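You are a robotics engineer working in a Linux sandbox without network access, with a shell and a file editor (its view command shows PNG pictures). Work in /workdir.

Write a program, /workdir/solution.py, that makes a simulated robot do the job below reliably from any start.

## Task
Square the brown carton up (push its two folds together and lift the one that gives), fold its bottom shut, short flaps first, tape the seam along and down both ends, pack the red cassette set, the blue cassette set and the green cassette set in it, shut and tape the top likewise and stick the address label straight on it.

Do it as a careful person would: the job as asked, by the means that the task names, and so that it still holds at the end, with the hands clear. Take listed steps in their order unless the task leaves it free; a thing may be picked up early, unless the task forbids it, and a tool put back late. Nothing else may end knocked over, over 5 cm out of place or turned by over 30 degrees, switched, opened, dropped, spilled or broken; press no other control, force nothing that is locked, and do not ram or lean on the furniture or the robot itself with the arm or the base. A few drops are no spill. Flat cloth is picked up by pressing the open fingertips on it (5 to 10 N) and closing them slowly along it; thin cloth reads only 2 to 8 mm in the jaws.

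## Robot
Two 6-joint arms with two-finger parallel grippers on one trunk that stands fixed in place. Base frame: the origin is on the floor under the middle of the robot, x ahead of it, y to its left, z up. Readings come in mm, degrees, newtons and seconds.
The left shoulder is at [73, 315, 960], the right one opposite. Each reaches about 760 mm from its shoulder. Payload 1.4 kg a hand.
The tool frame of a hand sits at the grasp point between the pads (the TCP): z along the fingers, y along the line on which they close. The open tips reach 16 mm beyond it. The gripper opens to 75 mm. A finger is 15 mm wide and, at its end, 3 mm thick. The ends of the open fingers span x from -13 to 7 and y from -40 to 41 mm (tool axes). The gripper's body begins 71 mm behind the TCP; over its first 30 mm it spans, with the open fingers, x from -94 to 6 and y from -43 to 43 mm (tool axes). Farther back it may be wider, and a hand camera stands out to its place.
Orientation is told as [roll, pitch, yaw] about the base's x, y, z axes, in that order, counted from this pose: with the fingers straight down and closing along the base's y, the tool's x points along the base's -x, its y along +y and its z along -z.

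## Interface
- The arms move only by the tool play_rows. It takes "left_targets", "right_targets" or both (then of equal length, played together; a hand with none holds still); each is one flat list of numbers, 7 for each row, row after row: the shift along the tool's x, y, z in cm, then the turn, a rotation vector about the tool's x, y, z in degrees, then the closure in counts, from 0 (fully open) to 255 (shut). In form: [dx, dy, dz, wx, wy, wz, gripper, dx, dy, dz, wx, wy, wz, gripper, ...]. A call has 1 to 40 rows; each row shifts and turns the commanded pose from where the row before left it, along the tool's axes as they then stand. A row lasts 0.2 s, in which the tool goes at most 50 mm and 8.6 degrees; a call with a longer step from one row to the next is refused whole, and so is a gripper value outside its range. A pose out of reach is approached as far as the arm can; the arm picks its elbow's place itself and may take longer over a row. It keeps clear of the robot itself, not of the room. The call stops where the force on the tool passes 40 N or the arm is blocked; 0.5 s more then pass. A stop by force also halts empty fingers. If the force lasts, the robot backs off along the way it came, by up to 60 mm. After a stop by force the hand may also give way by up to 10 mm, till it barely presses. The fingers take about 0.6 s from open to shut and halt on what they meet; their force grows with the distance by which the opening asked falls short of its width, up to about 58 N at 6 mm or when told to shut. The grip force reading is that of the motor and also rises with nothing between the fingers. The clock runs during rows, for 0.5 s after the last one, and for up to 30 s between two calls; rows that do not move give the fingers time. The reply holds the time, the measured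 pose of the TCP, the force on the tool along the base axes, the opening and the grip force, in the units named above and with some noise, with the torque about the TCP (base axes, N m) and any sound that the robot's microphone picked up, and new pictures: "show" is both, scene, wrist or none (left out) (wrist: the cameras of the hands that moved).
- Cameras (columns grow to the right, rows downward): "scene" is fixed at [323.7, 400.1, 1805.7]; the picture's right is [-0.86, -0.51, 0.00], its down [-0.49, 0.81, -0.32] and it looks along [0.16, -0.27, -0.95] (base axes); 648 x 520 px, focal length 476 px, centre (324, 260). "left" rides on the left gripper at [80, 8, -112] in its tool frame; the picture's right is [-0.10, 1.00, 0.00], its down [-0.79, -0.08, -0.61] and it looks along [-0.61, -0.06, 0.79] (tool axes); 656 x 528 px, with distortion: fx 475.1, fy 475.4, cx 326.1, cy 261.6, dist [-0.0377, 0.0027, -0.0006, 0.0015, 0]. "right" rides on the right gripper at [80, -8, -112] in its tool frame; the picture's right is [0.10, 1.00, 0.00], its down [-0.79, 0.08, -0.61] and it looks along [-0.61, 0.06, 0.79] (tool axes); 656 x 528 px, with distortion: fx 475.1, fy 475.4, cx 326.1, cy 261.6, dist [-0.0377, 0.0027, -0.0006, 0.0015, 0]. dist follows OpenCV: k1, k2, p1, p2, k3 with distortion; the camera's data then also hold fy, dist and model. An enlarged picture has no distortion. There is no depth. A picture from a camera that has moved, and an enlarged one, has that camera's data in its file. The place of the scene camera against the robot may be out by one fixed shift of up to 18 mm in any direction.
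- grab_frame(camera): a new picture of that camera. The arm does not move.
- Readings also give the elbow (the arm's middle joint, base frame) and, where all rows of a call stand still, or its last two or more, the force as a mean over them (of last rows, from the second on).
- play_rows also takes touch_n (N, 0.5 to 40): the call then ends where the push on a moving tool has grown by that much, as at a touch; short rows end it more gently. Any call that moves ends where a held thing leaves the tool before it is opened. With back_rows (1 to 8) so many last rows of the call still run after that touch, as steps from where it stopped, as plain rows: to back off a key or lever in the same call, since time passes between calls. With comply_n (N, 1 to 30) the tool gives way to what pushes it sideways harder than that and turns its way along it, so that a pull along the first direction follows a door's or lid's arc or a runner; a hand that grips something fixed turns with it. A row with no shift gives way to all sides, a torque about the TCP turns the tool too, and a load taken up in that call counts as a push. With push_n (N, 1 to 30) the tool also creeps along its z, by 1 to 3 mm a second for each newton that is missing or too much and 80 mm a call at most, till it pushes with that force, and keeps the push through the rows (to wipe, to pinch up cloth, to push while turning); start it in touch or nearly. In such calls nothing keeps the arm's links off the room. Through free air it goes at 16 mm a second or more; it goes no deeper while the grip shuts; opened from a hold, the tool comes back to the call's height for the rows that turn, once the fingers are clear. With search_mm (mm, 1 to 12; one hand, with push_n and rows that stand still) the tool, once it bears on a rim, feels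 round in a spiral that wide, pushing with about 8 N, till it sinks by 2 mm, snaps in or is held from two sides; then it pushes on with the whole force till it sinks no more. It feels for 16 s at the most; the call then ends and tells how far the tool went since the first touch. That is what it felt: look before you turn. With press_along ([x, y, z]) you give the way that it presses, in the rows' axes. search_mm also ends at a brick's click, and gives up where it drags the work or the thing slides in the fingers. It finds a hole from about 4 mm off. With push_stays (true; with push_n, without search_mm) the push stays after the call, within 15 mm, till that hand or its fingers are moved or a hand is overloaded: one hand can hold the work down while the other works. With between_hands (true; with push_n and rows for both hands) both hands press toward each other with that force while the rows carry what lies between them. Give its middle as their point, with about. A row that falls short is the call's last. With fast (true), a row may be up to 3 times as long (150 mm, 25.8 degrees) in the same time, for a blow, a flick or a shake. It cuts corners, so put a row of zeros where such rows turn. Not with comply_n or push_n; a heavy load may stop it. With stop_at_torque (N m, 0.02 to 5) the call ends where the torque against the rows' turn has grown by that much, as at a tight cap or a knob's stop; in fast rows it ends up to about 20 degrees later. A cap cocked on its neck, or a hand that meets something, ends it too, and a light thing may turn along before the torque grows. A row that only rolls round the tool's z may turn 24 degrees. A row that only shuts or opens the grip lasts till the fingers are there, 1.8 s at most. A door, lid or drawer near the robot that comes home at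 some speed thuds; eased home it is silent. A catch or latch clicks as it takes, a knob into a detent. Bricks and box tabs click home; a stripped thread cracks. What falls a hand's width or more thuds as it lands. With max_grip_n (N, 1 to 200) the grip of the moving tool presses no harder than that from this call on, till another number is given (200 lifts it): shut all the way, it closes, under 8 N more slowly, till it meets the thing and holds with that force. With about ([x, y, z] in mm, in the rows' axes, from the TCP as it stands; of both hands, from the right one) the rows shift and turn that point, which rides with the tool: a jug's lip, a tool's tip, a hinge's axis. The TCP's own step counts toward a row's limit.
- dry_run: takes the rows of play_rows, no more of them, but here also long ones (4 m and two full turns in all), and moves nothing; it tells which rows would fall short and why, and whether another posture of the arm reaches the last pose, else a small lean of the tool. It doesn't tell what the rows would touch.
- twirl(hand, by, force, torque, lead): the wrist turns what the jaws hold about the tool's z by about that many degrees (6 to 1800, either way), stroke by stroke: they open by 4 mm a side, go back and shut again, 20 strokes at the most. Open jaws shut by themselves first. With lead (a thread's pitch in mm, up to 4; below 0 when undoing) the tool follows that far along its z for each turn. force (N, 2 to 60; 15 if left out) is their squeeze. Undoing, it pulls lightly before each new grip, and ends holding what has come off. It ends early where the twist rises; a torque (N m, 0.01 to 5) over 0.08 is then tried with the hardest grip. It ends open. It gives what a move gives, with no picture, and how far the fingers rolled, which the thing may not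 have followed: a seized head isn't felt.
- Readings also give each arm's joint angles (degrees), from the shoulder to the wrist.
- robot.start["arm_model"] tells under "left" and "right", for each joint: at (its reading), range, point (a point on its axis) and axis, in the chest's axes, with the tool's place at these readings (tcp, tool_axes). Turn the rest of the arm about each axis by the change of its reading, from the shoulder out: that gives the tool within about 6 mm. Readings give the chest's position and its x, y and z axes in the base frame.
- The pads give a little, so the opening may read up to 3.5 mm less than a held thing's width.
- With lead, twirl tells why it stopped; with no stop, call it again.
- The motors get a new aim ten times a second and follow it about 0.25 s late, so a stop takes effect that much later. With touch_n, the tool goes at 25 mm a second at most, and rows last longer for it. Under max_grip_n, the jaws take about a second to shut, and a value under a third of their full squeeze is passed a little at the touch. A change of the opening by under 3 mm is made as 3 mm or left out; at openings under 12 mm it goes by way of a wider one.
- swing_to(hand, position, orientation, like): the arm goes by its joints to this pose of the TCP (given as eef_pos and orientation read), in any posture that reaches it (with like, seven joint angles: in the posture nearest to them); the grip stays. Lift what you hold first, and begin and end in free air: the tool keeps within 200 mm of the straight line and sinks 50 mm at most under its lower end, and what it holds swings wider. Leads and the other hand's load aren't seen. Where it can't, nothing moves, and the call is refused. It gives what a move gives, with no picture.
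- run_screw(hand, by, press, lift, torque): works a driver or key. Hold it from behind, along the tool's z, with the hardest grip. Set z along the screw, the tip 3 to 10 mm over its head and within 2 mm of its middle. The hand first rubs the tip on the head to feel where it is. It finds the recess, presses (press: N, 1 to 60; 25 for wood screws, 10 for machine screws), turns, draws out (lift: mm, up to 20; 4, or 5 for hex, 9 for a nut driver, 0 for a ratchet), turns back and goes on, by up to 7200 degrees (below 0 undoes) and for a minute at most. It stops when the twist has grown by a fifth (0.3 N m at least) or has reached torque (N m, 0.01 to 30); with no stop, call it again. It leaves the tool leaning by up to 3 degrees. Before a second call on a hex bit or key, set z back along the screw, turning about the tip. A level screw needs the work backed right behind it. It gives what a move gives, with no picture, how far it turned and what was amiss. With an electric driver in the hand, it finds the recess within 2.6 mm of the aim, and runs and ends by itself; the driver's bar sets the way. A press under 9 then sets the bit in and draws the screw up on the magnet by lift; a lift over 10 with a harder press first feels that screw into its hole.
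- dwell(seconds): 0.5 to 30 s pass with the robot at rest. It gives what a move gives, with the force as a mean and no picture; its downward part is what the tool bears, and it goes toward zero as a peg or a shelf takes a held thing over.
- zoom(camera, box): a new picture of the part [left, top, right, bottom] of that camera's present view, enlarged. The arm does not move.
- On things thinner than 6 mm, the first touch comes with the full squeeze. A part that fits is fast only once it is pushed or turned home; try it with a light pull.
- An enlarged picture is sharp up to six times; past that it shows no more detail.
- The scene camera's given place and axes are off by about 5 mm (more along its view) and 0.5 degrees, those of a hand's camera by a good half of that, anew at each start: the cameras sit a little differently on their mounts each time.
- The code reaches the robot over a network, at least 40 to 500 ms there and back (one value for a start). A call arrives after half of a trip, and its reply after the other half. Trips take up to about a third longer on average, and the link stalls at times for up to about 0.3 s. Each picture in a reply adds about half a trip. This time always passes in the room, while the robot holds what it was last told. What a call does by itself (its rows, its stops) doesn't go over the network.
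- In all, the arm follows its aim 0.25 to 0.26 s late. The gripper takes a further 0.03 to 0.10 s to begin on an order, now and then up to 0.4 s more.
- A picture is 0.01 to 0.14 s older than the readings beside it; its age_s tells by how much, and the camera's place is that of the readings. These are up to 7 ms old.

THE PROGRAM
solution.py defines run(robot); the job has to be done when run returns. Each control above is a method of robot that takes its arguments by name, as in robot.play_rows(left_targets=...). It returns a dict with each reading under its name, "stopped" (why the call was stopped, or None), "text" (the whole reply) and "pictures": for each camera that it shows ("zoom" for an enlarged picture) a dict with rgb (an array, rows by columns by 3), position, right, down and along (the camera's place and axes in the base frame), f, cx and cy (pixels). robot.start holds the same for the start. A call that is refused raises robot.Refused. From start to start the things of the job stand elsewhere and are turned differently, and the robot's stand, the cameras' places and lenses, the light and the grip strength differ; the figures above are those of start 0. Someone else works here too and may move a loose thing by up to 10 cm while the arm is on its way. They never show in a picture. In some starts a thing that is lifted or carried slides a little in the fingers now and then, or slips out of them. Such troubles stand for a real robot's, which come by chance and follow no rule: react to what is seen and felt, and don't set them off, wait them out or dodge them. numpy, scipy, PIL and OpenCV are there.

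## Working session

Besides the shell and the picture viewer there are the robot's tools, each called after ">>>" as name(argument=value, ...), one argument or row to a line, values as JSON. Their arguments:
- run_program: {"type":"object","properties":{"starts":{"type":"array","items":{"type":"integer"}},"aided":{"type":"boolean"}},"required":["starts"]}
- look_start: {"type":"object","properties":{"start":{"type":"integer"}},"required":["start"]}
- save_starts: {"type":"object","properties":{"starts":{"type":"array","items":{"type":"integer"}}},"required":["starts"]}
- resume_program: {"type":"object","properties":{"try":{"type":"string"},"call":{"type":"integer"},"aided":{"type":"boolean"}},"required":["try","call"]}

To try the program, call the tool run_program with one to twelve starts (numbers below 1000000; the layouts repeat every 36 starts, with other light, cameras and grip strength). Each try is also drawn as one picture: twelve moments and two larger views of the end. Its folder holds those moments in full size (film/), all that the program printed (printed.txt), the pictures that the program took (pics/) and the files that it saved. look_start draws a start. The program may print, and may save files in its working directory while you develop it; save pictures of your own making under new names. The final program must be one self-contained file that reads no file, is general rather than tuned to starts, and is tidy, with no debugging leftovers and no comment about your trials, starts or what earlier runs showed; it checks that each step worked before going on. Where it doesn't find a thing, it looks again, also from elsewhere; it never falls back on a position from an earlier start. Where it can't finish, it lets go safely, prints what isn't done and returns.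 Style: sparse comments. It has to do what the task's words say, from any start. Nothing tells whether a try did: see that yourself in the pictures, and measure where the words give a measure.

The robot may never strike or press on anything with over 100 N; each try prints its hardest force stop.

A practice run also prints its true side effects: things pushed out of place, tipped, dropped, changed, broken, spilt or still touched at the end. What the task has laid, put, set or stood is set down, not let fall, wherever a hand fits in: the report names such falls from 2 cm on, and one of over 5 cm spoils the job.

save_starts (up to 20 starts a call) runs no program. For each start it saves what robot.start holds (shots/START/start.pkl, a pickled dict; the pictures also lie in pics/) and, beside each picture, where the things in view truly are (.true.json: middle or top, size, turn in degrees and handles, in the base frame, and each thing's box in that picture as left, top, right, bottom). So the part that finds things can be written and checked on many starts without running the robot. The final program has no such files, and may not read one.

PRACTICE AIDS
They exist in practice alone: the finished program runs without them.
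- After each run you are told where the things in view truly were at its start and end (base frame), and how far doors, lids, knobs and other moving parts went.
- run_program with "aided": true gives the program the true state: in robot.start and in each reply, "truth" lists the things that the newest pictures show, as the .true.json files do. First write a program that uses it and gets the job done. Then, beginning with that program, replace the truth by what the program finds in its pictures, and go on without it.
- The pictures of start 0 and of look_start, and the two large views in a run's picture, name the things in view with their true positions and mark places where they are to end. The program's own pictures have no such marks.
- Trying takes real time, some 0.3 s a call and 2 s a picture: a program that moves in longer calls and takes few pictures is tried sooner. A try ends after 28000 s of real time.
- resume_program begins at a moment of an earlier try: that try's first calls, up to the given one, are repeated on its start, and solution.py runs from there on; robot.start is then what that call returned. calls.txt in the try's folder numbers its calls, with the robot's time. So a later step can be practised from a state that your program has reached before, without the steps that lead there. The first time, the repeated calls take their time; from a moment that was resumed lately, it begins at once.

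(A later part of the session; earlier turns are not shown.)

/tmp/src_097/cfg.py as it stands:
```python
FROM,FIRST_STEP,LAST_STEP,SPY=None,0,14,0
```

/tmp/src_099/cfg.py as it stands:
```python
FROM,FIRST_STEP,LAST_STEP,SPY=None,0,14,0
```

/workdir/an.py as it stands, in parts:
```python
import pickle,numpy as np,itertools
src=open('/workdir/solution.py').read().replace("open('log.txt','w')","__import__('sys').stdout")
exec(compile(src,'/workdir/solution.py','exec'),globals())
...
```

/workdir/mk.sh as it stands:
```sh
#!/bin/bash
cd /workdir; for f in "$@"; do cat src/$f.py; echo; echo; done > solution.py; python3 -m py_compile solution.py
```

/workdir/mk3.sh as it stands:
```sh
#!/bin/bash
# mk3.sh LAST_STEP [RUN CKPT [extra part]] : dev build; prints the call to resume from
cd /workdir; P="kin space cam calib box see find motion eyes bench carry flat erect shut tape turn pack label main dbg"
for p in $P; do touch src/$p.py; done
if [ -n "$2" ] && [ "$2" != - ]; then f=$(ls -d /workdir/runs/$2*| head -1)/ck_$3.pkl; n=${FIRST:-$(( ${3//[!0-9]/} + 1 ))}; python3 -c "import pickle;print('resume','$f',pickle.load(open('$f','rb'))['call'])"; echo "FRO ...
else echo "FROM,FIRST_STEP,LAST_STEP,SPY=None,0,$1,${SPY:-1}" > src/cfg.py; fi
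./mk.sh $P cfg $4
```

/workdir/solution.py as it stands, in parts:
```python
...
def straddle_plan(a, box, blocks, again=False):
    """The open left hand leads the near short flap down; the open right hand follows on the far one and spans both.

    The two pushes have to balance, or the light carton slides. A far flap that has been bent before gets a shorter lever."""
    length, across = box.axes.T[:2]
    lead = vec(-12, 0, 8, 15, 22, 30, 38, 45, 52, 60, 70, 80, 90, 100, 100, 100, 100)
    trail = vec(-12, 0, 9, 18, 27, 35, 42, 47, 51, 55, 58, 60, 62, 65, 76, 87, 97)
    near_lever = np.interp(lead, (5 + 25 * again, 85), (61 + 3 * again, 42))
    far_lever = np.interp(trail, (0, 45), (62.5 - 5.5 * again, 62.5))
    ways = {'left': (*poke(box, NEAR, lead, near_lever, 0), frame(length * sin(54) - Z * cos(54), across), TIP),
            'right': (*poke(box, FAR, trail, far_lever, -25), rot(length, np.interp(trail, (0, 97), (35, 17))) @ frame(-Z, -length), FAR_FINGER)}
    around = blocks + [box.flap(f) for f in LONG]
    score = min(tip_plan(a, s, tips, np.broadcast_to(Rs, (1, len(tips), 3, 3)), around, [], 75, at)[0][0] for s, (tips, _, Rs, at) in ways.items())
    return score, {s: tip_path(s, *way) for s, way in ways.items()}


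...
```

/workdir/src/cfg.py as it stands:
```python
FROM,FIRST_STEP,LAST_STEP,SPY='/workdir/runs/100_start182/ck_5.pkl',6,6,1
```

>>> resume_program(
  try="100_start182",
  call=298,
  aided=true,
)

```text
start 182: the program ran to its end; ended at 648 s after 41 calls; force stops 0; side effects: none; picture: runs/103_start182/film.png
truly, at the start (base frame, mm): brown carton middle [332.0, 62.0, 742.0], turned -83.0 degrees; cassette set middle [292.0, 254.0, 776.0], turned -165.0 degrees; brown carton inside top [290.0, 57.0, 814.0], turned -83.0 degrees; cassette set middle [414.0, 362.0, 776.0], turned 10.0 degrees; cassette set middle [336.0, 498.0, 776.0], turned -124.0 degrees; address label middle [283.0, -289.0, 815.0], turned -77.0 degrees; brown carton front bottom flap middle [248.0, 52.0, 742.0], turned to 0.0 degrees (shut 90.0, open 0.0); brown carton left bottom flap middle [249.0, 83.0, 748.0], turned to 0.0 degrees (shut 90.0, open 0.0); brown carton left wall middle [328.0, 92.0, 748.0], turned to 2.0 degrees (shut 90.0, open 0.0); brown carton back bottom flap middle [264.0, -87.0, 750.0], turned to 0.0 degrees (shut 90.0, open 0.0); brown carton back wall middle [348.0, -77.0, 750.0], turned to 178.0 degrees (shut 90.0, open 0.0); brown carton left top flap middle [408.0, 101.0, 748.0], turned to 0.0 degrees (shut 90.0, open 0.0); brown carton front top flap middle [415.0, 72.0, 742.0], turned to 0.0 degrees (shut 90.0, open 0.0); brown carton back top flap middle [431.0, -67.0, 750.0], turned to 0.0 degrees (shut 90.0, open 0.0); label feeder middle [308.0, -283.0, 777.0], turned -77.0 degrees
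truly, at the end (base frame, mm): brown carton middle [469.0, 79.0, 859.0], turned 161.0 degrees; cassette set middle [398.0, 461.0, 776.0], turned -120.0 degrees; brown carton inside top [445.0, 11.0, 901.0], turned 161.0 degrees; cassette set middle [235.0, 461.0, 776.0], turned 91.0 degrees; cassette set middle [336.0, 498.0, 776.0], turned -124.0 degrees; address label middle [283.0, -289.0, 815.0], turned -77.0 degrees; brown carton back bottom flap middle [429.0, -33.0, 932.0], turned to 45.1 degrees (shut 90.0, open 0.0); brown carton front bottom flap middle [462.0, 58.0, 935.0], turned to 37.8 degrees (shut 90.0, open 0.0); brown carton right bottom flap middle [382.0, 33.0, 905.0], turned to 86.6 degrees (shut 90.0, open 0.0); brown carton back wall middle [421.0, -57.0, 859.0], turned to 90.5 degrees (shut 90.0, open 0.0); brown carton right wall middle [349.0, 45.0, 859.0], turned to 89.5 degrees (shut 90.0, open 0.0); brown carton left bottom flap middle [507.0, -11.0, 906.0], turned to 85.8 degrees (shut 90.0, open 0.0); brown carton back top flap middle [421.0, -56.0, 775.0], turned to 0.8 degrees (shut 90.0, open 0.0); label feeder middle [308.0, -283.0, 777.0], turned -77.0 degrees; brown carton left wall middle [541.0, -23.0, 859.0], turned to 89.5 degrees (shut 90.0, open 0.0); brown carton right top flap middle [349.0, 45.0, 779.0], turned to 0.3 degrees (shut 90.0, open 0.0)
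truly, parts that move: brown carton front bottom flap turns from 90 (shut) to 0 (open) degrees: 0 at the start, -1 to 73.6 on the way, 37.8 at the end; brown carton left bottom flap turns from 90 (shut) to 0 (open) degrees: 0 at the start, 0 to 94.2 on the way, 85.8 at the end; brown carton left wall turns from 90 (shut) to 0 (open) degrees: 2 at the start, 2 to 89.5 on the way, 89.5 at the end; brown carton back bottom flap turns from 90 (shut) to 0 (open) degrees: 0 at the start, -2.8 to 83.6 on the way, 45.1 at the end; brown carton back wall turns from 90 (shut) to 0 (open) degrees: 178 at the start, 90.5 to 178 on the way, 90.5 at the end; brown carton left top flap turns from 90 (shut) to 0 (open) degrees: 0 at the start, 0 to 0.4 on the way, 0.4 at the end; brown carton front top flap turns from 90 (shut) to 0 (open) degrees: 0 at the start, 0 to 2.5 on the way, 1.4 at the end; brown carton back top flap turns from 90 (shut) to 0 (open) degrees: 0 at the start, -0.6 to 1.3 on the way, 0.8 at the end
```

```bash
cd /workdir; cut -c1-210 runs/103_start182/log.txt | head -50
```

```text
>> 6 fold the bottom shut
straddle 5.6 [[-0.59 -0.   -0.81] [-0.    1.    0.  ] [ 0.81  0.   -0.59]]
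resync right [ 0.1 -1.2  1.1 -1.7 -0.4 -0.1]
moved? [ 1.3  0.5  0.3 -0.9] 89.0 1810
right [  7.8 -18.7  46.7] left [-59.4   1.3  43.3]
right [  4.2 -18.1  44.9] left [-59.7   1.4  43. ]
right [ -0.7 -17.8  43.5] left [-60.1   2.1  42.4]
  #311 straddled W 87.2 Bb:-3 Lb:94 Rb:102 ([446.5  11.  859. ]) ((162.0 90)) (l (-10 4 -14) (0 0 4) 74.9) (r (-16 -2 -5) (3 0 2) 74.9)
first 6.2 [-86.6  72.6 104. ] [[-0.24 -0.01 -0.97] [-0.    1.   -0.01] [ 0.97 -0.   -0.24]] 75.0 dip 0.0
resync left [ 0.5  1.8 -0.4 -1.9  0.7  0.2]
  #323 first W 87.3 Bb:-3 Fb:68 Lb:89 Rb:87 Bt:1 ([443.  11. 860.]) ((161.0 90)) (l (0 0 -4) (1 0 0) 2.9) (r (-7 -1 -3) (1 0 0) 74.9)
second 9.0 [-61.4 -96.4 102.9] [[ 0.   -0.87 -0.5 ] [-1.   -0.    0.  ] [-0.    0.5  -0.87]]
  #326 second W 88.0 Bb:84 Fb:44 Lb:89 Rb:89 Ft:2 ([445.  13. 859.]) ((161.0 90)) (l (-2 -1 -4) (-1 1 0) 2.9) (r (-11 -8 -11) (0 0 5) 0.0)
resync right [ 0.3  0.9 -1.7  2.4  0.6  0.8]
  lift 0.5 (91.3)
  seen [454.3  12.2 859. ] -18.9 89.5 [85.  89.9 38.7 46.7] | W 89.5 Bb:45 Fb:38 Lb:86 Rb:87 ([445.  11. 859.]) ((161.0 90))
== checkpoint 6 call 339 t 647.2 cpu 2.7
DONE
```

```bash
cd /workdir; ./mk3.sh 6 100_start182 5; python3 - <<'E'
s=open('solution.py').read()
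old="near_lever = np.interp(lead, (5 + 25 * again, 85), (61 + 3 * again, 42))"
assert old in s
open('solution.py','w').write(s.replace(old,old+" if again else np.interp(lead, (0, 60), (58, 42))"))
E
```

```text
resume /workdir/runs/100_start182/ck_5.pkl 298
```

>>> resume_program(
  try="100_start182",
  call=298,
  aided=true,
)

```text
start 182: the program ran to its end; ended at 650 s after 44 calls; force stops 0; side effects: none; picture: runs/104_start182/film.png
truly, at the start (base frame, mm): brown carton middle [332.0, 62.0, 742.0], turned -83.0 degrees; cassette set middle [292.0, 254.0, 776.0], turned -165.0 degrees; brown carton inside top [290.0, 57.0, 814.0], turned -83.0 degrees; cassette set middle [414.0, 362.0, 776.0], turned 10.0 degrees; cassette set middle [336.0, 498.0, 776.0], turned -124.0 degrees; address label middle [283.0, -289.0, 815.0], turned -77.0 degrees; brown carton front bottom flap middle [248.0, 52.0, 742.0], turned to 0.0 degrees (shut 90.0, open 0.0); brown carton left bottom flap middle [249.0, 83.0, 748.0], turned to 0.0 degrees (shut 90.0, open 0.0); brown carton left wall middle [328.0, 92.0, 748.0], turned to 2.0 degrees (shut 90.0, open 0.0); brown carton back bottom flap middle [264.0, -87.0, 750.0], turned to 0.0 degrees (shut 90.0, open 0.0); brown carton back wall middle [348.0, -77.0, 750.0], turned to 178.0 degrees (shut 90.0, open 0.0); brown carton left top flap middle [408.0, 101.0, 748.0], turned to 0.0 degrees (shut 90.0, open 0.0); brown carton front top flap middle [415.0, 72.0, 742.0], turned to 0.0 degrees (shut 90.0, open 0.0); brown carton back top flap middle [431.0, -67.0, 750.0], turned to 0.0 degrees (shut 90.0, open 0.0); label feeder middle [308.0, -283.0, 777.0], turned -77.0 degrees
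truly, at the end (base frame, mm): brown carton middle [465.0, 79.0, 859.0], turned 161.0 degrees; cassette set middle [398.0, 461.0, 776.0], turned -120.0 degrees; brown carton inside top [441.0, 11.0, 901.0], turned 161.0 degrees; cassette set middle [235.0, 461.0, 776.0], turned 91.0 degrees; cassette set middle [336.0, 498.0, 776.0], turned -124.0 degrees; address label middle [283.0, -289.0, 815.0], turned -77.0 degrees; brown carton back bottom flap middle [424.0, -30.0, 930.0], turned to 49.6 degrees (shut 90.0, open 0.0); brown carton front bottom flap middle [458.0, 58.0, 935.0], turned to 37.8 degrees (shut 90.0, open 0.0); brown carton right bottom flap middle [377.0, 33.0, 905.0], turned to 87.5 degrees (shut 90.0, open 0.0); brown carton back wall middle [415.0, -56.0, 859.0], turned to 91.1 degrees (shut 90.0, open 0.0); brown carton right wall middle [344.0, 46.0, 859.0], turned to 88.9 degrees (shut 90.0, open 0.0); brown carton left bottom flap middle [503.0, -10.0, 905.0], turned to 86.6 degrees (shut 90.0, open 0.0); brown carton back top flap middle [415.0, -55.0, 775.0], turned to 0.4 degrees (shut 90.0, open 0.0); label feeder middle [308.0, -283.0, 777.0], turned -77.0 degrees; brown carton left wall middle [536.0, -22.0, 859.0], turned to 88.9 degrees (shut 90.0, open 0.0); brown carton right top flap middle [344.0, 46.0, 779.0], turned to 0.3 degrees (shut 90.0, open 0.0)
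truly, parts that move: brown carton front bottom flap turns from 90 (shut) to 0 (open) degrees: 0 at the start, -0.5 to 74 on the way, 37.8 at the end; brown carton left bottom flap turns from 90 (shut) to 0 (open) degrees: 0 at the start, 0 to 100.8 on the way, 86.6 at the end; brown carton left wall turns from 90 (shut) to 0 (open) degrees: 2 at the start, 2 to 89.1 on the way, 88.9 at the end; brown carton back bottom flap turns from 90 (shut) to 0 (open) degrees: 0 at the start, -2.1 to 90 on the way, 49.6 at the end; brown carton back wall turns from 90 (shut) to 0 (open) degrees: 178 at the start, 90.9 to 178 on the way, 91.1 at the end; brown carton left top flap turns from 90 (shut) to 0 (open) degrees: 0 at the start, 0 to 0.4 on the way, 0.4 at the end; brown carton front top flap turns from 90 (shut) to 0 (open) degrees: 0 at the start, 0 to 2.5 on the way, 1.3 at the end; brown carton back top flap turns from 90 (shut) to 0 (open) degrees: 0 at the start, -0.6 to 1.3 on the way, 0.4 at the end
```

```bash
cd /workdir; cut -c1-210 runs/104_start182/log.txt | head -50
```

```text
>> 6 fold the bottom shut
straddle 7.8 [[-0.59 -0.   -0.81] [-0.    1.    0.  ] [ 0.81  0.   -0.59]]
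moved? [-0.1  1.1  3.4 -0.5] 85.5 1860
right [  7.5 -20.3  42.5] left [-62.4   0.5  40.7]
right [  1.2 -20.7  39.5] left [-62.8   0.6  40.2]
right [ -2.1 -21.2  38.7] left [-62.9   0.9  40.2]
  #310 straddled W 87.2 Bb:-2 Lb:101 Rb:104 ([438.5  14.5 859. ]) ((161.0 90)) (l (-7 4 -11) (0 1 3) 74.9) (r (-11 -1 0) (3 0 3) 74.9)
moved? [-3.5  3.7  0.9 -0.3] 84.1 630
first 6.2 [-86.6  72.6 104. ] [[-0.24 -0.01 -0.97] [-0.    1.   -0.01] [ 0.97 -0.   -0.24]] 75.0 dip 0.0
resync left [ 0.3  1.7 -0.6 -1.6  0.6  0.2]
  #327 first W 87.3 Bb:-2 Fb:68 Lb:89 Rb:87 Bt:1 ([438.  11. 859.]) ((161.0 90)) (l (-2 2 -4) (1 -1 0) 2.9) (r (-2 1 3) (1 0 -1) 74.9)
second 9.0 [-61.4 -96.4 102.9] [[ 0.   -0.87 -0.5 ] [-1.   -0.    0.  ] [-0.    0.5  -0.87]]
  #330 second W 88.6 Bb:90 Fb:44 Lb:90 Rb:90 Ft:2 ([440.5  15.5 859. ]) ((161.0 90)) (l (-3 -2 -4) (-1 1 3) 2.9) (r (-7 -4 -4) (0 -1 8) 0.0)
  lift -0.2 (96.8)
  seen [449.8  12.4 859. ] -19.1 88.8 [85.6 92.3 38.4 49.6] | W 88.9 Bb:50 Fb:38 Lb:87 Rb:88 ([440.   11.5 859. ]) ((161.0 90))
== checkpoint 6 call 342 t 648.7 cpu 3.0
DONE
```

```bash
cd /workdir && SPY=0 ./mk3.sh 14 - && cp solution.py /tmp/full.py && (SOL=/tmp/full.py OMP_NUM_THREADS=1 timeout 150 python3 fake.py 2 | tail -15); python3 strip.py; python3 -m py_compile solution.py; wc solution.py; grep -n "open(\|pickle\|np.load\|imwrite\|checkpoint" solution.py | head; cp solution.py /tmp/sol_105.py
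```

```text
             ~~~~^^^
  File "/tmp/full.py", line 1979, in make_room
    bring_carton(b)
    ~~~~~~~~~~~~^^^
  File "/tmp/full.py", line 1884, in bring_carton
    cleared = clear_away(b, taken, turning_floor(b, b.spot))
  File "/tmp/full.py", line 1714, in clear_away
    if goals and move_cassette(b, colour, goals, STRAIGHT_DOWN, b.blocks(colour), cassette_grips((0, -25, 25), (0, 12, 25, 38, 50))):
                 ~~~~~~~~~~~~~^^^^^^^^^^^^^^^^^^^^^^^^^^^^^^^^^^^^^^^^^^^^^^^^^^^^^^^^^^^^^^^^^^^^^^^^^^^^^^^^^^^^^^^^^^^^^^^^^^^^^^
  File "/tmp/full.py", line 1660, in move_cassette
    raise Trouble(f'the {colour} cassette set keeps slipping')
Trouble: the blue cassette set keeps slipping


2 Trouble('the blue cassette set keeps slipping') 43s cpu 75s sim 0 !!
unused: []
undefined: {'FAKE'}
3172 lines, longest 162
  3171  20970 157165 solution.py
```

```bash
cd /workdir && grep -n "FAKE" solution.py src/*.py strip.py | head -30; grep -n "grasp_force" fake.py solution.py | head -20; grep -n "def lower_cassette" -A45 solution.py
```

```text
solution.py:2945:    if pose is None or FAKE:
src/dbg.py:11:FAKE=False; SUPPORT=[0]; _B=[None]; _T=[None]
src/dbg.py:33:    if FAKE: return
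src/dbg.py:38:    if FAKE: return
src/dbg.py:53:    if not FAKE:
src/dbg.py:67:    if FAKE: return
src/dbg.py:73:    if FAKE: robot.put(st['reply'])
src/dbg.py:84:                if FAKE: step(b); continue
src/dbg.py:97:        if FAKE: raise
src/dbg.py:99:    if FAKE: return
src/label.py:122:    if pose is None or FAKE:
src/pack.py:25:    return area if FAKE or area > 900 else None
src/tape.py:310:    return FAKE or not np.any(np.less(seen, 0.05))
src/x11.py:36:    if not FAKE:
src/xf.py:5:    if sys._getframe(1).f_code.co_name!='fold_short' or FAKE: return _work0(self,paths,**o)
strip.py:6:text=text.replace('FAKE or ','').replace(' and not FAKE','')
solution.py:1599:    if a.opening('left') < 20 or a.reply['left_grasp_force'] < 3:
1591:def lower_cassette(b, colour, stops, ready):
1592-    """Takes the held set down by the stops; returns whether it got there, and else lifts it out again."""
1593-    a = b.a
1594-    a.travel('left', *stops[0], b.blocks(colour), margin=26)
1595-    a.level('left')
1596-    if not ready():
1597-        return False
1598-    stopped = a.play({'left': through(stops[:-1], 16) + glide(stops[-2], (stops[-1][0] - Z * 2, stops[-1][1]), 4)})
1599-    if a.opening('left') < 20 or a.reply['left_grasp_force'] < 3:
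1600-        raise Slipped('the cassette set has left the fingers')
1601-    left = stops[-1][0] - a.pose('left')[0]
1602-    if norm(left) < 14 or not stopped and norm(left[:2]) < 8 and norm(left) < 19:
1603-        return True
1604-    a.play({'left': through([a.pose('left')] + [stop for stop in stops[::-1] if stop[0][2] > a.pose('left')[0][2]], 16)})
1605-    return False
1606-
1607-
1608-def set_aside(b, colour, grip):
1609-    """Lowers the held set onto free table near where it stood."""
1610-    a, home, around = b.a, b.things[colour], b.blocks(colour)
1611-    places, outlines = parking_places(b, floor_taken([b.things['carton']]))
1612-    places = sorted(itertools.compress(places, gap(outlines, around[1:]) > 30), key=lambda p: norm(p.middle - home.middle))
1613-    fits = lambda place: putting_scores(a, place, (grip[0][None], grip[1][None]), STRAIGHT_DOWN, around)[0]
1614-    b.things[colour] = place = first_good((turned for p in (home, *places) for turned in either_way(p)), [fits], 4)[0]
1615-    p, R = holding((place.middle, place.axes), grip)
1616-    a.travel('left', p + STRAIGHT_DOWN[0], R, around)
1617-    a.move('left', p + Z * 35, speed=12)
1618-    a.feel('left', -Z, 45, 4)
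1619-
1620-
1621-def move_cassette(b, colour, goals, way, obstacles, grips, ready=lambda: True):
1622-    """Carries a cassette set to one of the goals, to which way leads down; returns False if no grip serves.
1623-
1624-    If the goal is not ready or free, the set is put aside."""
1625-    a = b.a
1626-    for _ in range(4):
1627-        picked = pick_cassette(b, colour, goals, way, obstacles, grips)
1628-        if picked is None:
1629-            return False
1630-        goal, grip = picked
1631-        p, R = holding((goal.middle, goal.axes), grip)
1632-        stops = [(p + offset, R) for offset in way]
1633-        try:
1634-            a.shift('left', Z * 35, speed=10)
1635-            there = lower_cassette(b, colour, stops, ready)
1636-            if not there:
```

```bash
cd /workdir && sed -i "s/text=text.replace('FAKE or ','')/text=text.replace(' or FAKE','').replace('FAKE or ','')/" strip.py && python3 strip.py && python3 -m py_compile solution.py; sed -n 2938,2965p solution.py; grep -n "grasp" fake.py | head; grep -n "def pick_cassette" -A42 solution.py; ls runs/100* | head -30; grep -n "grasp_force" -r runs/099*/calls.txt | head -3
```

```text
unused: []
undefined: set()
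3172 lines, longest 162
    middle, back = vec(*b.label[:2], TABLE + 75), heading(b.label[2] + 90)
    for d in (Z * 20, -Y * 60, X * 90):
        b.a.move('right', *shifted('right', b.a.aim['right'], d))
        view = b.e.scene(middle, 380)
        if view.sample(view.free, outline(Block(middle, b.label[2], (*LABEL, 0)))[None, :, :3]).mean() > 0.6:
            break
    pose = best_fit(lambda k: [label_sheet(*k)], b.label + np.outer((0, 12, 24), back), (3, 3, 2), [view], 'paper', (), 4, least=0.7)
    if pose is None:
        return False
    b.a.sticky = False
    if (pose - b.label) @ back > 9:
        draw_out(b, pose, (pose - b.label) @ back)
    return True


def peel_label(b):
    """Peels the label off its feeder; returns where it should be in the hand's frame."""
    a, sure, missed = b.a, False, []
    for _ in range(6):
        arrange(b)
        a.park('left', b.blocks())
        old, grip = b.label, best_label_grip(b, b.box, missed)[0]
        p, R, a.closure['right'] = label_grip(old, *grip)[0][0]
        a.reach('right', p + Z * 45, R, b.blocks())
        a.level('right')
        pose = label_again(b, [b.e.hand('right'), b.e.scene(p, 380)])
        if pose is None and not sure:
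            b.set_label(b.search('label', lambda views: label_again(b, views), p, ['right']))
1558:def pick_cassette(b, colour, goals, way, obstacles, grips):
1559-    """Grips a cassette set so that it can be set down at one of the goals; returns that goal and the grip, or None."""
1560-    a, putting = b.a, np.array([putting_scores(b.a, g, grips, way, obstacles) for g in goals])[:, None]
1561-    awkward = 6 * np.abs(grips[1][:, 0, 2]) + np.abs(grips[0][:, 0]) / 6 + TAKES[:, 2:]
1562-    for _ in range(10):
1563-        thing = b.things[colour] = max(either_way(b.things[colour]), key=lambda way: way.axes[:, 2] @ (FOOT['left'] - way.middle))
1564-        if abs(thing.axes[2, 1]) > 0.5:
1565-            right_cassette(b, colour)
1566-            continue
1567-        scores = np.minimum(taking_scores(b, colour, grips) - 2, putting)
1568-        table = np.minimum(scores, 7) * 3 - awkward - 0.3 * np.arange(len(goals))[:, None, None]
1569-        g, i, k = np.unravel_index(np.argmax(table), table.shape)
1570-        if scores[g, i, k] < -1:
1571-            return None
1572-        grip, (lean, width, _) = (grips[0][k], grips[1][k]), TAKES[i]
1573-        p, R = holding((thing.middle, thing.axes), leaning(grip, lean))
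1574-        a.closure['left'] = counts(width)
1575-        a.reach('left', p + Z * 70, R, b.blocks())
1576-        if not stays_put(b, colour):
1577-            continue
1578-        p, R = holding((b.things[colour].middle, b.things[colour].axes), leaning(grip, lean))
1579-        a.move('left', p + Z * 45, R)
1580-        if width < 50:
1581-            a.level('left')
1582-        if not a.move('left', p, speed=12) and 30 < a.grip('left', 0, max_grip_n=14) < 42 + abs(lean) / 1.5:
1583-            hold_cassette(a, grip)
1584-            return goals[g], grip
1585-        a.grip('left', width)
1586-        a.move('left', p + Z * 70, R)
1587-        seek_cassette(b, colour)
1588-    raise Trouble(f'the {colour} cassette set could not be gripped')
1589-
1590-
1591-def lower_cassette(b, colour, stops, ready):
1592-    """Takes the held set down by the stops; returns whether it got there, and else lifts it out again."""
1593-    a = b.a
1594-    a.travel('left', *stops[0], b.blocks(colour), margin=26)
1595-    a.level('left')
1596-    if not ready():
1597-        return False
1598-    stopped = a.play({'left': through(stops[:-1], 16) + glide(stops[-2], (stops[-1][0] - Z * 2, stops[-1][1]), 4)})
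1599-    if a.opening('left') < 20 or a.reply['left_grasp_force'] < 3:
1600-        raise Slipped('the cassette set has left the fingers')
runs/100_start180:
calls.txt
ck_0.pkl
ck_1.pkl
ck_10.pkl
ck_11.pkl
ck_12.pkl
ck_13.pkl
ck_14.pkl
ck_2.pkl
ck_3.pkl
ck_4.pkl
ck_5.pkl
ck_6.pkl
ck_7.pkl
ck_8.pkl
ck_9.pkl
film
film.png
log.txt
pics
printed.txt
solution.py
views.pkl

runs/100_start181:
calls.txt
ck_0.pkl
ck_1.pkl
film
```

```bash
cd /workdir && grep -n "def hold_cassette" -A16 solution.py; grep -n -i "cassette" runs/100_start180/log.txt | head -20; tail -n +1 runs/100_start180/log.txt | grep -n "lower_cassette" | head -20; grep -n "_force\|opening" fake.py | head
```

```text
1437:def hold_cassette(a, grip):
1438-    centres = (np.array(list(itertools.product((-42, 0, 42), (0,), (-20, 20)))) - grip[0]) @ grip[1]
1439-    a.hold('left', np.column_stack([centres, np.full(6, 23)]), 1.7, -grip[0] @ grip[1])
1440-
1441-
1442-def lose_cassette(b, colour, grip):
1443-    """Finds a set that has slipped out of the fingers, and whatever it may have struck."""
1444-    a = b.a
1445-    b.things[colour] = cassette(*a.point('left')[:2], bearing(a.pose('left')[1] @ grip[1][0]))
1446-    a.hold('left', None)
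1447-    a.grip('left', 47)
1448-    a.shift('left', Z * np.clip(TABLE + 160 - a.point('left')[2], 0, 100), speed=20)
1449-    seek_cassette(b, colour)
1450-    glance(b)
1451-
1452-
1453-def scooping(thing, grip, side):
31:                if abs(w-s.r.get('w'+k,-9))>1: s.r[k+'_opening']=max(w,36 if 'cassette' in names else 22 if 'gun' in names else 1.5)
```

```bash
cd /workdir && head -c 1500 runs/100_start180/log.txt; echo; grep -n "pack\|carry\|lower" runs/100_start180/log.txt | head -20; cat src/dbg.py | sed -n 10,50p; sed -n 15,40p fake.py
```

```text
>> 0 survey the table
== checkpoint 0 call 94 t 158.7 cpu 12.8
>> 1 find the things
spot 8 [485. -10. -35.]
turning (435 10 4) 5
standing 7 [430. -40. -30.]
opening [500. 160. -90.] 7
== checkpoint 1 call 94 t 158.7 cpu 42.2
>> 2 make room
  seen [512.5  27.6 746.3] -89.7 2.2 [0. 0. 0. 0.] | W 2.0  ([515.   30.  746.5]) ((-90.0 0))
bring [512.1  97.5 -89.7] [500. 160. -90.] False 7
clear green (green blue red) 261 261 261
pick green 4 [ 0. 56.  0.] [ 0.  0. 26.] [ 0.21  0.   -0.98] 13.0 [479.5 480. ]
put [-1.8 -0.9 -3.4] 36.7 9.5
clear blue (blue red) 261 128 128
pick blue 1 [ 0. 56.  0.] [ 0.  0. 26.] [-0.21  0.   -0.98] 13.0 [359.5 480. ]
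put [-0.6 -0.4 -2.9] 36.4 15.1
clear red (red) 261 79 79
pick red 2 [ 0. 56.  0.] [ 0.  0. 26.] [ 0.  0. -1.] 9.3 [439.5 580. ]
put [-1.8 -0.7 -3.5] 36.4 15.2
slide 13.7 [512.1  97.5 -89.7] [500. 160. -90.]
moved? [-0.   0.6 -1.  -0.3] 89.9 1090
  seen [499.1  89.3 746.4] -88.5 2.2 [0. 0. 0. 0.] | W 2.0  ([502.5  91.  746.5]) ((-89.0 0))
bring [497.3 159.2 -88.5] [500. 160. -90.] True 1
== checkpoint 2 call 176 t 321.3 cpu 58.4
>> 3 open the carton
bring [497.3 159.2 -88.5] [500. 160. -90.] True 1
part 3.7 [ 0.49  0.51 -0.71] [ 0.77  0.02 -0.64]
moved? [-1.5  0.4  1.7 -0.2] 89.0 2450
ledge 2.4 5.3 3.9 [  -0.4 -106.2    6.3]
under 5.9 [336.4 -11.3   9. ] [  -1.1 -107.8    5. ]
  #217 lifted W 20.7  ([512.   99.5 768.5]) ((-89.0 0)) (l (-16 1 -17) (0 0 9) 74.4) (r (0 11 7) (1 -4 -1) 0.0)
  seen [508.9  95.7 750.4] -88.1 5.5 [0. 0. 0. 0.] | W
129:carry 6.7 [487.5 -11.9 859. ] [445.5   5.6 859. ] ([ 0.05 -0.99 -0.15] [ 0.68  0.7  -0.22])
140:carry 9.1 [445.9   4.8 859. ] [435.   10.  845.4] ([ 0.15 -0.98 -0.11] [ 0.26  0.94 -0.22])
152:carry 5.7 [434.6   6.2 845.4] [435.   10.  789.2] ([ 0.19 -0.97 -0.16] [ 0.18  0.96 -0.22])
164:>> 10 pack it
170:packed red 4106.7 (((485.0 10.0 783.0) 91.0 0) ((367.0 481.0 776.0) 90.0 0) ((487.0 482.0 776.0) -150.0 0))
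176:packed blue 3339.7 (((485.0 10.0 783.0) 91.0 0) ((433.0 11.0 780.0) -90.0 0) ((487.0 482.0 776.0) -150.0 0))
182:packed green 2692.2 (((485.0 10.0 783.0) 91.0 0) ((433.0 12.0 780.0) -91.0 0) ((384.0 9.0 783.0) 90.0 0))
def note(*a): print(*map(fmt,a),file=_log,flush=True)
FAKE=False; SUPPORT=[0]; _B=[None]; _T=[None]
class Tap:
    def __init__(s,r,n=0): s.r,s.n,s.truth,s.last=r,n,[],None; _T[0]=s
    def __getattr__(s,n):
        f=getattr(s.r,n)
        if n in('start','Refused'): return f
        def g(**k):
            s.n+=1; r=f(**k)
            if r.get('pictures'): s.truth=r.get('truth',[])
            h=[l for l in r.get('text','').split('\n') if l.startswith('heard')]
            if h: note('   call',s.n,*h)
            return r
        return g
def ang(T):
    d={t['name'].replace('brown carton ',''):t['now'] for t in T if 'now' in t}
    w=[v if k[0] in 'lr' else 180-v for k,v in d.items() if 'wall' in k]
    f=' '.join(k[0].upper()+k.split()[1][0]+':%d'%round(v) for k,v in sorted(d.items(),key=lambda kv:kv[0].split()[1]+kv[0]) if 'flap' in k and abs(v)>=1)
    c={t['name'][13:]:t for t in T if t['name'].startswith('brown carton')}
    mid=[np.add(c[p]['centre'],c[q]['centre'])/2 for p,q in(('','back wall'),('left wall','right wall')) if p in c and q in c]
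    return 'W',w[0] if w else None,f,mid[:1] or [t['centre'] for k,t in c.items() if k==''],[(t['yaw'],t['tilt']) for k,t in c.items() if k=='']
def spy(b,tag=''):
    a=b.a
    if FAKE: return
    if tag=='seen': note('  seen',b.box.middle,bearing(b.box.axes[:,0]),b.box.shear,b.box.folds,'|',*ang(_T[0].truth)); return
    if SPY: a.robot.zoom(camera='scene',box=_box(b,b.box.middle,520))
    note('  #%d'%_T[0].n,tag,*(ang(_T[0].truth) if SPY else ()),*[(s[0],a.lag(s).round().astype(int).tolist(),a.force(s).round().astype(int).tolist(),a.opening(s)) for s in SIDES])
def gspy(b,grip,tag=''):
    if FAKE: return
    a=b.a; p,R=a.pose('right'); G=R@grip[1].T; p=p-G@grip[0]; box=b.box; loc=lambda p,m,A:((p-m)@A-vec(0,0,49.5)).round().astype(int).tolist(); out=[]
    if SPY:
        a.robot.zoom(camera='scene',box=_box(b,(box.middle+p)/2,600)); t=thing('red tape gun'); W=ang(_T[0].truth)
        if t and W[3] and W[4]:
            d=t[0]['tilt']-np.degrees(np.arccos(G[2,2])); GT=rot(np.cross(Z,G[:,2]),d)@G; yaw=bearing(box.axes[:,0]); yaw+=wrap(W[4][0][0]-yaw,180)
            out=['true',loc(np.array(t[0]['centre'])+GT@ROLLER,W[3][0],rot(Z,yaw)),'dtilt',d,W[2],W[3][0],W[4][0][0]]
    note('  #%d'%_T[0].n,tag,'roller',loc(p,box.middle,box.axes),*out,'F',(a.force('right')@box.axes).round(),(a.force('left')@box.axes).round(),a.opening('right'))
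def _box(b,middle,size):
    w=b.e.whole; full=vec(*w.rgb.shape[1::-1]); half=full/2*np.clip(size*w.K[0,0]/norm(middle-w.p)/full[1],1/6,.99); c=np.clip(w.project(middle),half,full-half)
    return [int(v) for v in(*(c-half),*(c+half))]
def thing(name): return [t for t in _T[0].truth if t['name']==name]
_view0=Eyes.view
            s.r={**r,'pictures':s.pics}
            for k in g['SIDES']: s.set(k,np.array(r[k+'_eef_pos']),g['from_rpy'](r[k+'_orientation']))
        def set(s,k,p,R): s.P[k]=(p,R); s.r={**s.r,k+'_eef_pos':list(p),k+'_orientation':list(to_rpy(R))}
        def play_rows(s,**kw):
            names=' '.join(f.function for f in inspect.stack(0)[:9])
            for k in g['SIDES']:
                rows=kw.get(k+'_targets')
                if not rows: continue
                p,R=s.P[k]; worst=(99,)
                for i,r in enumerate(np.reshape(rows,(-1,7))):
                    if np.linalg.norm(r[:3])>5 or np.linalg.norm(r[3:6])>8.6: note('!!LONG',k,i,r)
                    p=p+R@r[:3]*10; R=R@g['from_rotvec'](r[3:6]); q=g['read_joints'](k,p,R); room=np.minimum(q-g['LIMITS'][:,0],g['LIMITS'][:,1]-q).min()
                    room=min(room,np.linalg.norm(g['read_pose'](k,q)[0]-p)*-1+50*(np.linalg.norm(g['read_pose'](k,q)[0]-p)<.5))
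                    if room<worst[0]: worst=(room,i,p.round(),q.round())
                if worst[0]<1.5: note('!!REACH',names[16:70],k,worst)
                s.set(k,p,R); w=75*(1-r[6]/255)
                if abs(w-s.r.get('w'+k,-9))>1: s.r[k+'_opening']=max(w,36 if 'cassette' in names else 22 if 'gun' in names else 1.5)
                s.r['w'+k]=w
            s.r={**s.r,'time':s.r['time']+.5+.2*len(rows or kw['left_targets'])/7}
            return s.r
        def zoom(s,**k): return {**s.r,'pictures':{'zoom':s.pics['scene']}}
        def __getattr__(s,n): return lambda **k: s.r
    def feel(s,side,way,far,step=5,at=g['TIP']):
        s.shift(side,way*far*.5); return s.point(side,at)
    g['Arms'].feel=feel
    g['fit']=lambda shape,guess,*a,**k:(np.array(guess,float),1.,500.)
```

```bash
cd /workdir && grep -h "^put " runs/*/log.txt | awk '{print $(NF), $(NF-1)}' | sort -n | head -12; grep -h "^put " runs/*/log.txt | wc -l; sed -i "s/if abs(w-s.r.get('w'+k,-9))>1: s.r\[k+'_opening'\]/s.r[k+'_grasp_force']=14\n                if abs(w-s.r.get('w'+k,-9))>1: s.r[k+'_opening']/" fake.py; (SOL=/tmp/full.py OMP_NUM_THREADS=1 timeout 400 python3 fake.py 2 > /tmp/fake2.txt 2>&1 &) ; python3 -m pyflakes solution.py 2>&1 | head; grep -n "note(\|spy(\|print(" solution.py; cp solution.py /tmp/sol_105.py
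```

```text
0.0 0.3
0.1 36.8
8.0 36.7
8.1 36.6
8.4 36.6
8.4 36.7
8.5 36.5
8.6 36.7
8.7 36.5
8.7 36.6
8.8 36.4
8.8 36.6
504
python3.13: No module named pyflakes
3158:        print(f'{b.a.reply["time"]:.0f} s: {name}')
3167:                print(f'Stopped because {trouble}. Not done: ' + '; '.join(left for left, _ in STEPS[i:]))
3169:            print(f'Trying again because {trouble}.')
3171:    print('The carton is packed, taped and labelled.')
```

>>> run_program(
  starts=[189,190,191,192,193,194,195,196,197,198,199,200],
)

```text
start 189: the program ran to its end; ended at 1405 s after 704 calls; force stops 1, the hardest at 40 N; side effects: none; picture: runs/105_start189/film.png
truly, at the start (base frame, mm): brown carton middle [380.0, 98.0, 742.0], turned -86.0 degrees; cassette set middle [518.0, 291.0, 776.0], turned -29.0 degrees; brown carton inside top [338.0, 96.0, 813.0], turned -86.0 degrees; cassette set middle [512.0, 481.0, 776.0], turned 123.0 degrees; cassette set middle [387.0, 351.0, 776.0], turned -68.0 degrees; address label middle [349.0, -262.0, 815.0], turned -87.0 degrees; brown carton back bottom flap middle [306.0, -47.0, 751.0], turned to 0.0 degrees (shut 90.0, open 0.0); brown carton front bottom flap middle [296.0, 93.0, 742.0], turned to 0.0 degrees (shut 90.0, open 0.0); brown carton back wall middle [390.0, -41.0, 751.0], turned to 178.0 degrees (shut 90.0, open 0.0); brown carton left bottom flap middle [298.0, 123.0, 748.0], turned to 0.0 degrees (shut 90.0, open 0.0); brown carton left wall middle [378.0, 129.0, 748.0], turned to 2.0 degrees (shut 90.0, open 0.0); brown carton left top flap middle [458.0, 134.0, 748.0], turned to 0.0 degrees (shut 90.0, open 0.0); brown carton back top flap middle [473.0, -35.0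, 751.0], turned to 0.0 degrees (shut 90.0, open 0.0); brown carton front top flap middle [464.0, 104.0, 742.0], turned to 0.0 degrees (shut 90.0, open 0.0); label feeder middle [375.0, -261.0, 777.0], turned -87.0 degrees
truly, at the end (base frame, mm): brown carton middle [554.0, 64.0, 790.0], turned -42.0 degrees; address label middle [493.0, -13.0, 840.0], turned -132.0 degrees; brown carton left top flap middle [457.0, 55.0, 834.0], turned to 89.9 degrees (shut 90.0, open 0.0); brown carton back top flap middle [481.0, -17.0, 838.0], turned to 90.2 degrees (shut 90.0, open 0.0); brown carton front top flap middle [529.0, 37.0, 838.0], turned to 90.1 degrees (shut 90.0, open 0.0); brown carton left wall middle [430.0, 79.0, 790.0], turned to 89.6 degrees (shut 90.0, open 0.0); brown carton right top flap middle [554.0, -34.0, 834.0], turned to 89.9 degrees (shut 90.0, open 0.0); brown carton back wall middle [457.0, -43.0, 790.0], turned to 90.4 degrees (shut 90.0, open 0.0); brown carton right wall middle [581.0, -58.0, 790.0], turned to 89.6 degrees (shut 90.0, open 0.0); label feeder middle [375.0, -261.0, 777.0], turned -87.0 degrees; red tape gun middle [552.0, -305.0, 769.0], turned -91.0 degrees
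truly, parts that move: brown carton back bottom flap turns from 90 (shut) to 0 (open) degrees: 0 at the start, -15.7 to 90.3 on the way, 90 at the end; brown carton front bottom flap turns from 90 (shut) to 0 (open) degrees: 0 at the start, -0.4 to 90.3 on the way, 90 at the end; brown carton back wall turns from 90 (shut) to 0 (open) degrees: 178 at the start, 61.1 to 178 on the way, 90.4 at the end; brown carton left bottom flap turns from 90 (shut) to 0 (open) degrees: 0 at the start, -0.1 to 96.7 on the way, 89.7 at the end; brown carton left wall turns from 90 (shut) to 0 (open) degrees: 2 at the start, 2 to 118.9 on the way, 89.6 at the end; brown carton left top flap turns from 90 (shut) to 0 (open) degrees: 0 at the start, -1.5 to 99.8 on the way, 89.9 at the end; brown carton back top flap turns from 90 (shut) to 0 (open) degrees: 0 at the start, -0.8 to 90.3 on the way, 90.2 at the end; brown carton front top flap turns from 90 (shut) to 0 (open) degrees: 0 at the start, -0.4 to 90.1 on the way, 90.1 at the end
0 s: survey the table
164 s: find the things
164 s: make room
327 s: open the carton
472 s: stand it up
519 s: square it
558 s: fold the bottom shut
632 s: tape the bottom
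762 s: lay the gun back
762 s: turn it over
883 s: pack it
1030 s: fold the top shut
1140 s: tape the top
1269 s: stick the label on
1404 s: lay the gun back
The carton is packed, taped and labelled.

start 190: the program ran to its end; ended at 1259 s after 697 calls; force stops 0; side effects: none; picture: runs/105_start190/film.png
truly, at the start (base frame, mm): brown carton middle [515.0, 100.0, 742.0], turned -90.0 degrees; cassette set middle [570.0, 335.0, 776.0], turned 9.0 degrees; brown carton inside top [473.0, 100.0, 813.0], turned -90.0 degrees; cassette set middle [392.0, 260.0, 776.0], turned 41.0 degrees; cassette set middle [571.0, 432.0, 776.0], turned 152.0 degrees; address label middle [455.0, -280.0, 815.0], turned -90.0 degrees; brown carton back bottom flap middle [431.0, -40.0, 751.0], turned to 0.0 degrees (shut 90.0, open 0.0); brown carton right bottom flap middle [435.0, -70.0, 744.0], turned to -0.0 degrees (shut 90.0, open 0.0); brown carton left bottom flap middle [435.0, 130.0, 748.0], turned to 0.0 degrees (shut 90.0, open 0.0); brown carton front bottom flap middle [431.0, 100.0, 742.0], turned to 0.0 degrees (shut 90.0, open 0.0); brown carton back wall middle [515.0, -40.0, 751.0], turned to 178.0 degrees (shut 90.0, open 0.0); brown carton left wall middle [515.0, 130.0, 748.0], turned to 2.0 degrees (shut 90.0, open 0.0); label feeder middle [481.0, -280.0, 777.0], turned -90.0 degrees; brown carton back top flap middle [599.0, -40.0, 751.0], turned to 0.0 degrees (shut 90.0, open 0.0); brown carton left top flap middle [595.0, 130.0, 748.0], turned to 0.0 degrees (shut 90.0, open 0.0); brown carton front top flap middle [599.0, 100.0, 742.0], turned to 0.0 degrees (shut 90.0, open 0.0)
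truly, at the end (base frame, mm): brown carton middle [450.0, -94.0, 790.0], turned 139.0 degrees; address label middle [483.0, -58.0, 840.0], turned -131.0 degrees; brown carton right top flap middle [448.0, 4.0, 834.0], turned to 89.9 degrees (shut 90.0, open 0.0); brown carton front top flap middle [474.0, -67.0, 838.0], turned to 90.2 degrees (shut 90.0, open 0.0); brown carton right wall middle [421.0, 28.0, 790.0], turned to 89.7 degrees (shut 90.0, open 0.0); brown carton back top flap middle [521.0, -12.0, 838.0], turned to 90.2 degrees (shut 90.0, open 0.0); brown carton left top flap middle [547.0, -83.0, 834.0], turned to 89.9 degrees (shut 90.0, open 0.0); brown carton back wall middle [545.0, 15.0, 790.0], turned to 90.3 degrees (shut 90.0, open 0.0); brown carton left wall middle [574.0, -107.0, 790.0], turned to 89.7 degrees (shut 90.0, open 0.0); label feeder middle [481.0, -280.0, 777.0], turned -90.0 degrees
truly, parts that move: brown carton back bottom flap turns from 90 (shut) to 0 (open) degrees: 0 at the start, -13.2 to 90.3 on the way, 90 at the end; brown carton right bottom flap turns from 90 (shut) to 0 (open) degrees: -0 at the start, -0.1 to 96.9 on the way, 89.7 at the end; brown carton left bottom flap turns from 90 (shut) to 0 (open) degrees: 0 at the start, -1 to 100.7 on the way, 89.7 at the end; brown carton front bottom flap turns from 90 (shut) to 0 (open) degrees: 0 at the start, -0.7 to 90.3 on the way, 90 at the end; brown carton back wall turns from 90 (shut) to 0 (open) degrees: 178 at the start, 60.9 to 178 on the way, 90.3 at the end; brown carton left wall turns from 90 (shut) to 0 (open) degrees: 2 at the start, 2 to 119.1 on the way, 89.7 at the end; brown carton back top flap turns from 90 (shut) to 0 (open) degrees: 0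 at the start, -0.7 to 90.3 on the way, 90.2 at the end; brown carton left top flap turns from 90 (shut) to 0 (open) degrees: 0 at the start, 0 to 96.3 on the way, 89.9 at the end
0 s: survey the table
141 s: find the things
141 s: make room
292 s: open the carton
430 s: stand it up
470 s: square it
507 s: fold the bottom shut
574 s: tape the bottom
694 s: lay the gun back
694 s: turn it over
811 s: pack it
942 s: fold the top shut
1038 s: tape the top
1152 s: stick the label on
1259 s: lay the gun back
The carton is packed, taped and labelled.

start 191: the program ran to its end; ended at 1350 s after 765 calls; force stops 0; side effects: none; picture: runs/105_start191/film.png
truly, at the start (base frame, mm): brown carton middle [497.0, 55.0, 742.0], turned -79.0 degrees; cassette set middle [456.0, 328.0, 776.0], turned -143.0 degrees; brown carton inside top [456.0, 47.0, 813.0], turned -79.0 degrees; cassette set middle [584.0, 310.0, 776.0], turned 128.0 degrees; cassette set middle [626.0, 459.0, 776.0], turned -24.0 degrees; address label middle [397.0, -278.0, 815.0], turned -88.0 degrees; label feeder middle [423.0, -277.0, 777.0], turned -88.0 degrees; brown carton left bottom flap middle [413.0, 69.0, 748.0], turned to 0.0 degrees (shut 90.0, open 0.0); brown carton front bottom flap middle [415.0, 38.0, 742.0], turned to 0.0 degrees (shut 90.0, open 0.0); brown carton left wall middle [491.0, 85.0, 748.0], turned to 2.0 degrees (shut 90.0, open 0.0); brown carton right bottom flap middle [453.0, -127.0, 744.0], turned to -0.0 degrees (shut 90.0, open 0.0); red tape gun middle [638.0, -336.0, 769.0], turned -103.0 degrees; brown carton back bottom flap middle [443.0, -99.0, 751.0], turned to 0.0 degrees (shut 90.0, open 0.0); brown carton left top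 flap middle [570.0, 101.0, 748.0], turned to 0.0 degrees (shut 90.0, open 0.0); brown carton front top flap middle [579.0, 72.0, 742.0], turned to 0.0 degrees (shut 90.0, open 0.0)
truly, at the end (base frame, mm): brown carton middle [446.0, -96.0, 790.0], turned 140.0 degrees; address label middle [478.0, -59.0, 840.0], turned -132.0 degrees; brown carton right top flap middle [442.0, 3.0, 834.0], turned to 89.9 degrees (shut 90.0, open 0.0); brown carton back top flap middle [514.0, -12.0, 838.0], turned to 90.2 degrees (shut 90.0, open 0.0); brown carton front top flap middle [469.0, -68.0, 838.0], turned to 90.2 degrees (shut 90.0, open 0.0); brown carton right wall middle [414.0, 26.0, 790.0], turned to 89.0 degrees (shut 90.0, open 0.0); brown carton left top flap middle [542.0, -84.0, 834.0], turned to 89.9 degrees (shut 90.0, open 0.0); brown carton back wall middle [538.0, 15.0, 790.0], turned to 91.0 degrees (shut 90.0, open 0.0); brown carton left wall middle [569.0, -106.0, 790.0], turned to 89.0 degrees (shut 90.0, open 0.0); label feeder middle [423.0, -277.0, 777.0], turned -88.0 degrees
truly, parts that move: brown carton left bottom flap turns from 90 (shut) to 0 (open) degrees: 0 at the start, -1.5 to 101.1 on the way, 89.7 at the end; brown carton front bottom flap turns from 90 (shut) to 0 (open) degrees: 0 at the start, -0.5 to 90.3 on the way, 90 at the end; brown carton left wall turns from 90 (shut) to 0 (open) degrees: 2 at the start, 2 to 120.2 on the way, 89 at the end; brown carton right bottom flap turns from 90 (shut) to 0 (open) degrees: -0 at the start, -0.1 to 99.4 on the way, 89.7 at the end; brown carton back bottom flap turns from 90 (shut) to 0 (open) degrees: 0 at the start, -13.4 to 90.3 on the way, 90 at the end; brown carton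 left top flap turns from 90 (shut) to 0 (open) degrees: 0 at the start, 0 to 98.2 on the way, 89.9 at the end; brown carton front top flap turns from 90 (shut) to 0 (open) degrees: 0 at the start, -0.6 to 90.3 on the way, 90.2 at the end; brown carton back top flap turns from 90 (shut) to 0 (open) degrees: 0 at the start, -1.2 to 90.3 on the way, 90.2 at the end
0 s: survey the table
127 s: find the things
127 s: make room
278 s: open the carton
432 s: stand it up
469 s: square it
503 s: fold the bottom shut
569 s: tape the bottom
685 s: lay the gun back
685 s: turn it over
798 s: pack it
1030 s: fold the top shut
1124 s: tape the top
1242 s: stick the label on
1350 s: lay the gun back
The carton is packed, taped and labelled.

start 192: the program ran to its end; ended at 1328 s after 692 calls; force stops 0; side effects: none; picture: runs/105_start192/film.png
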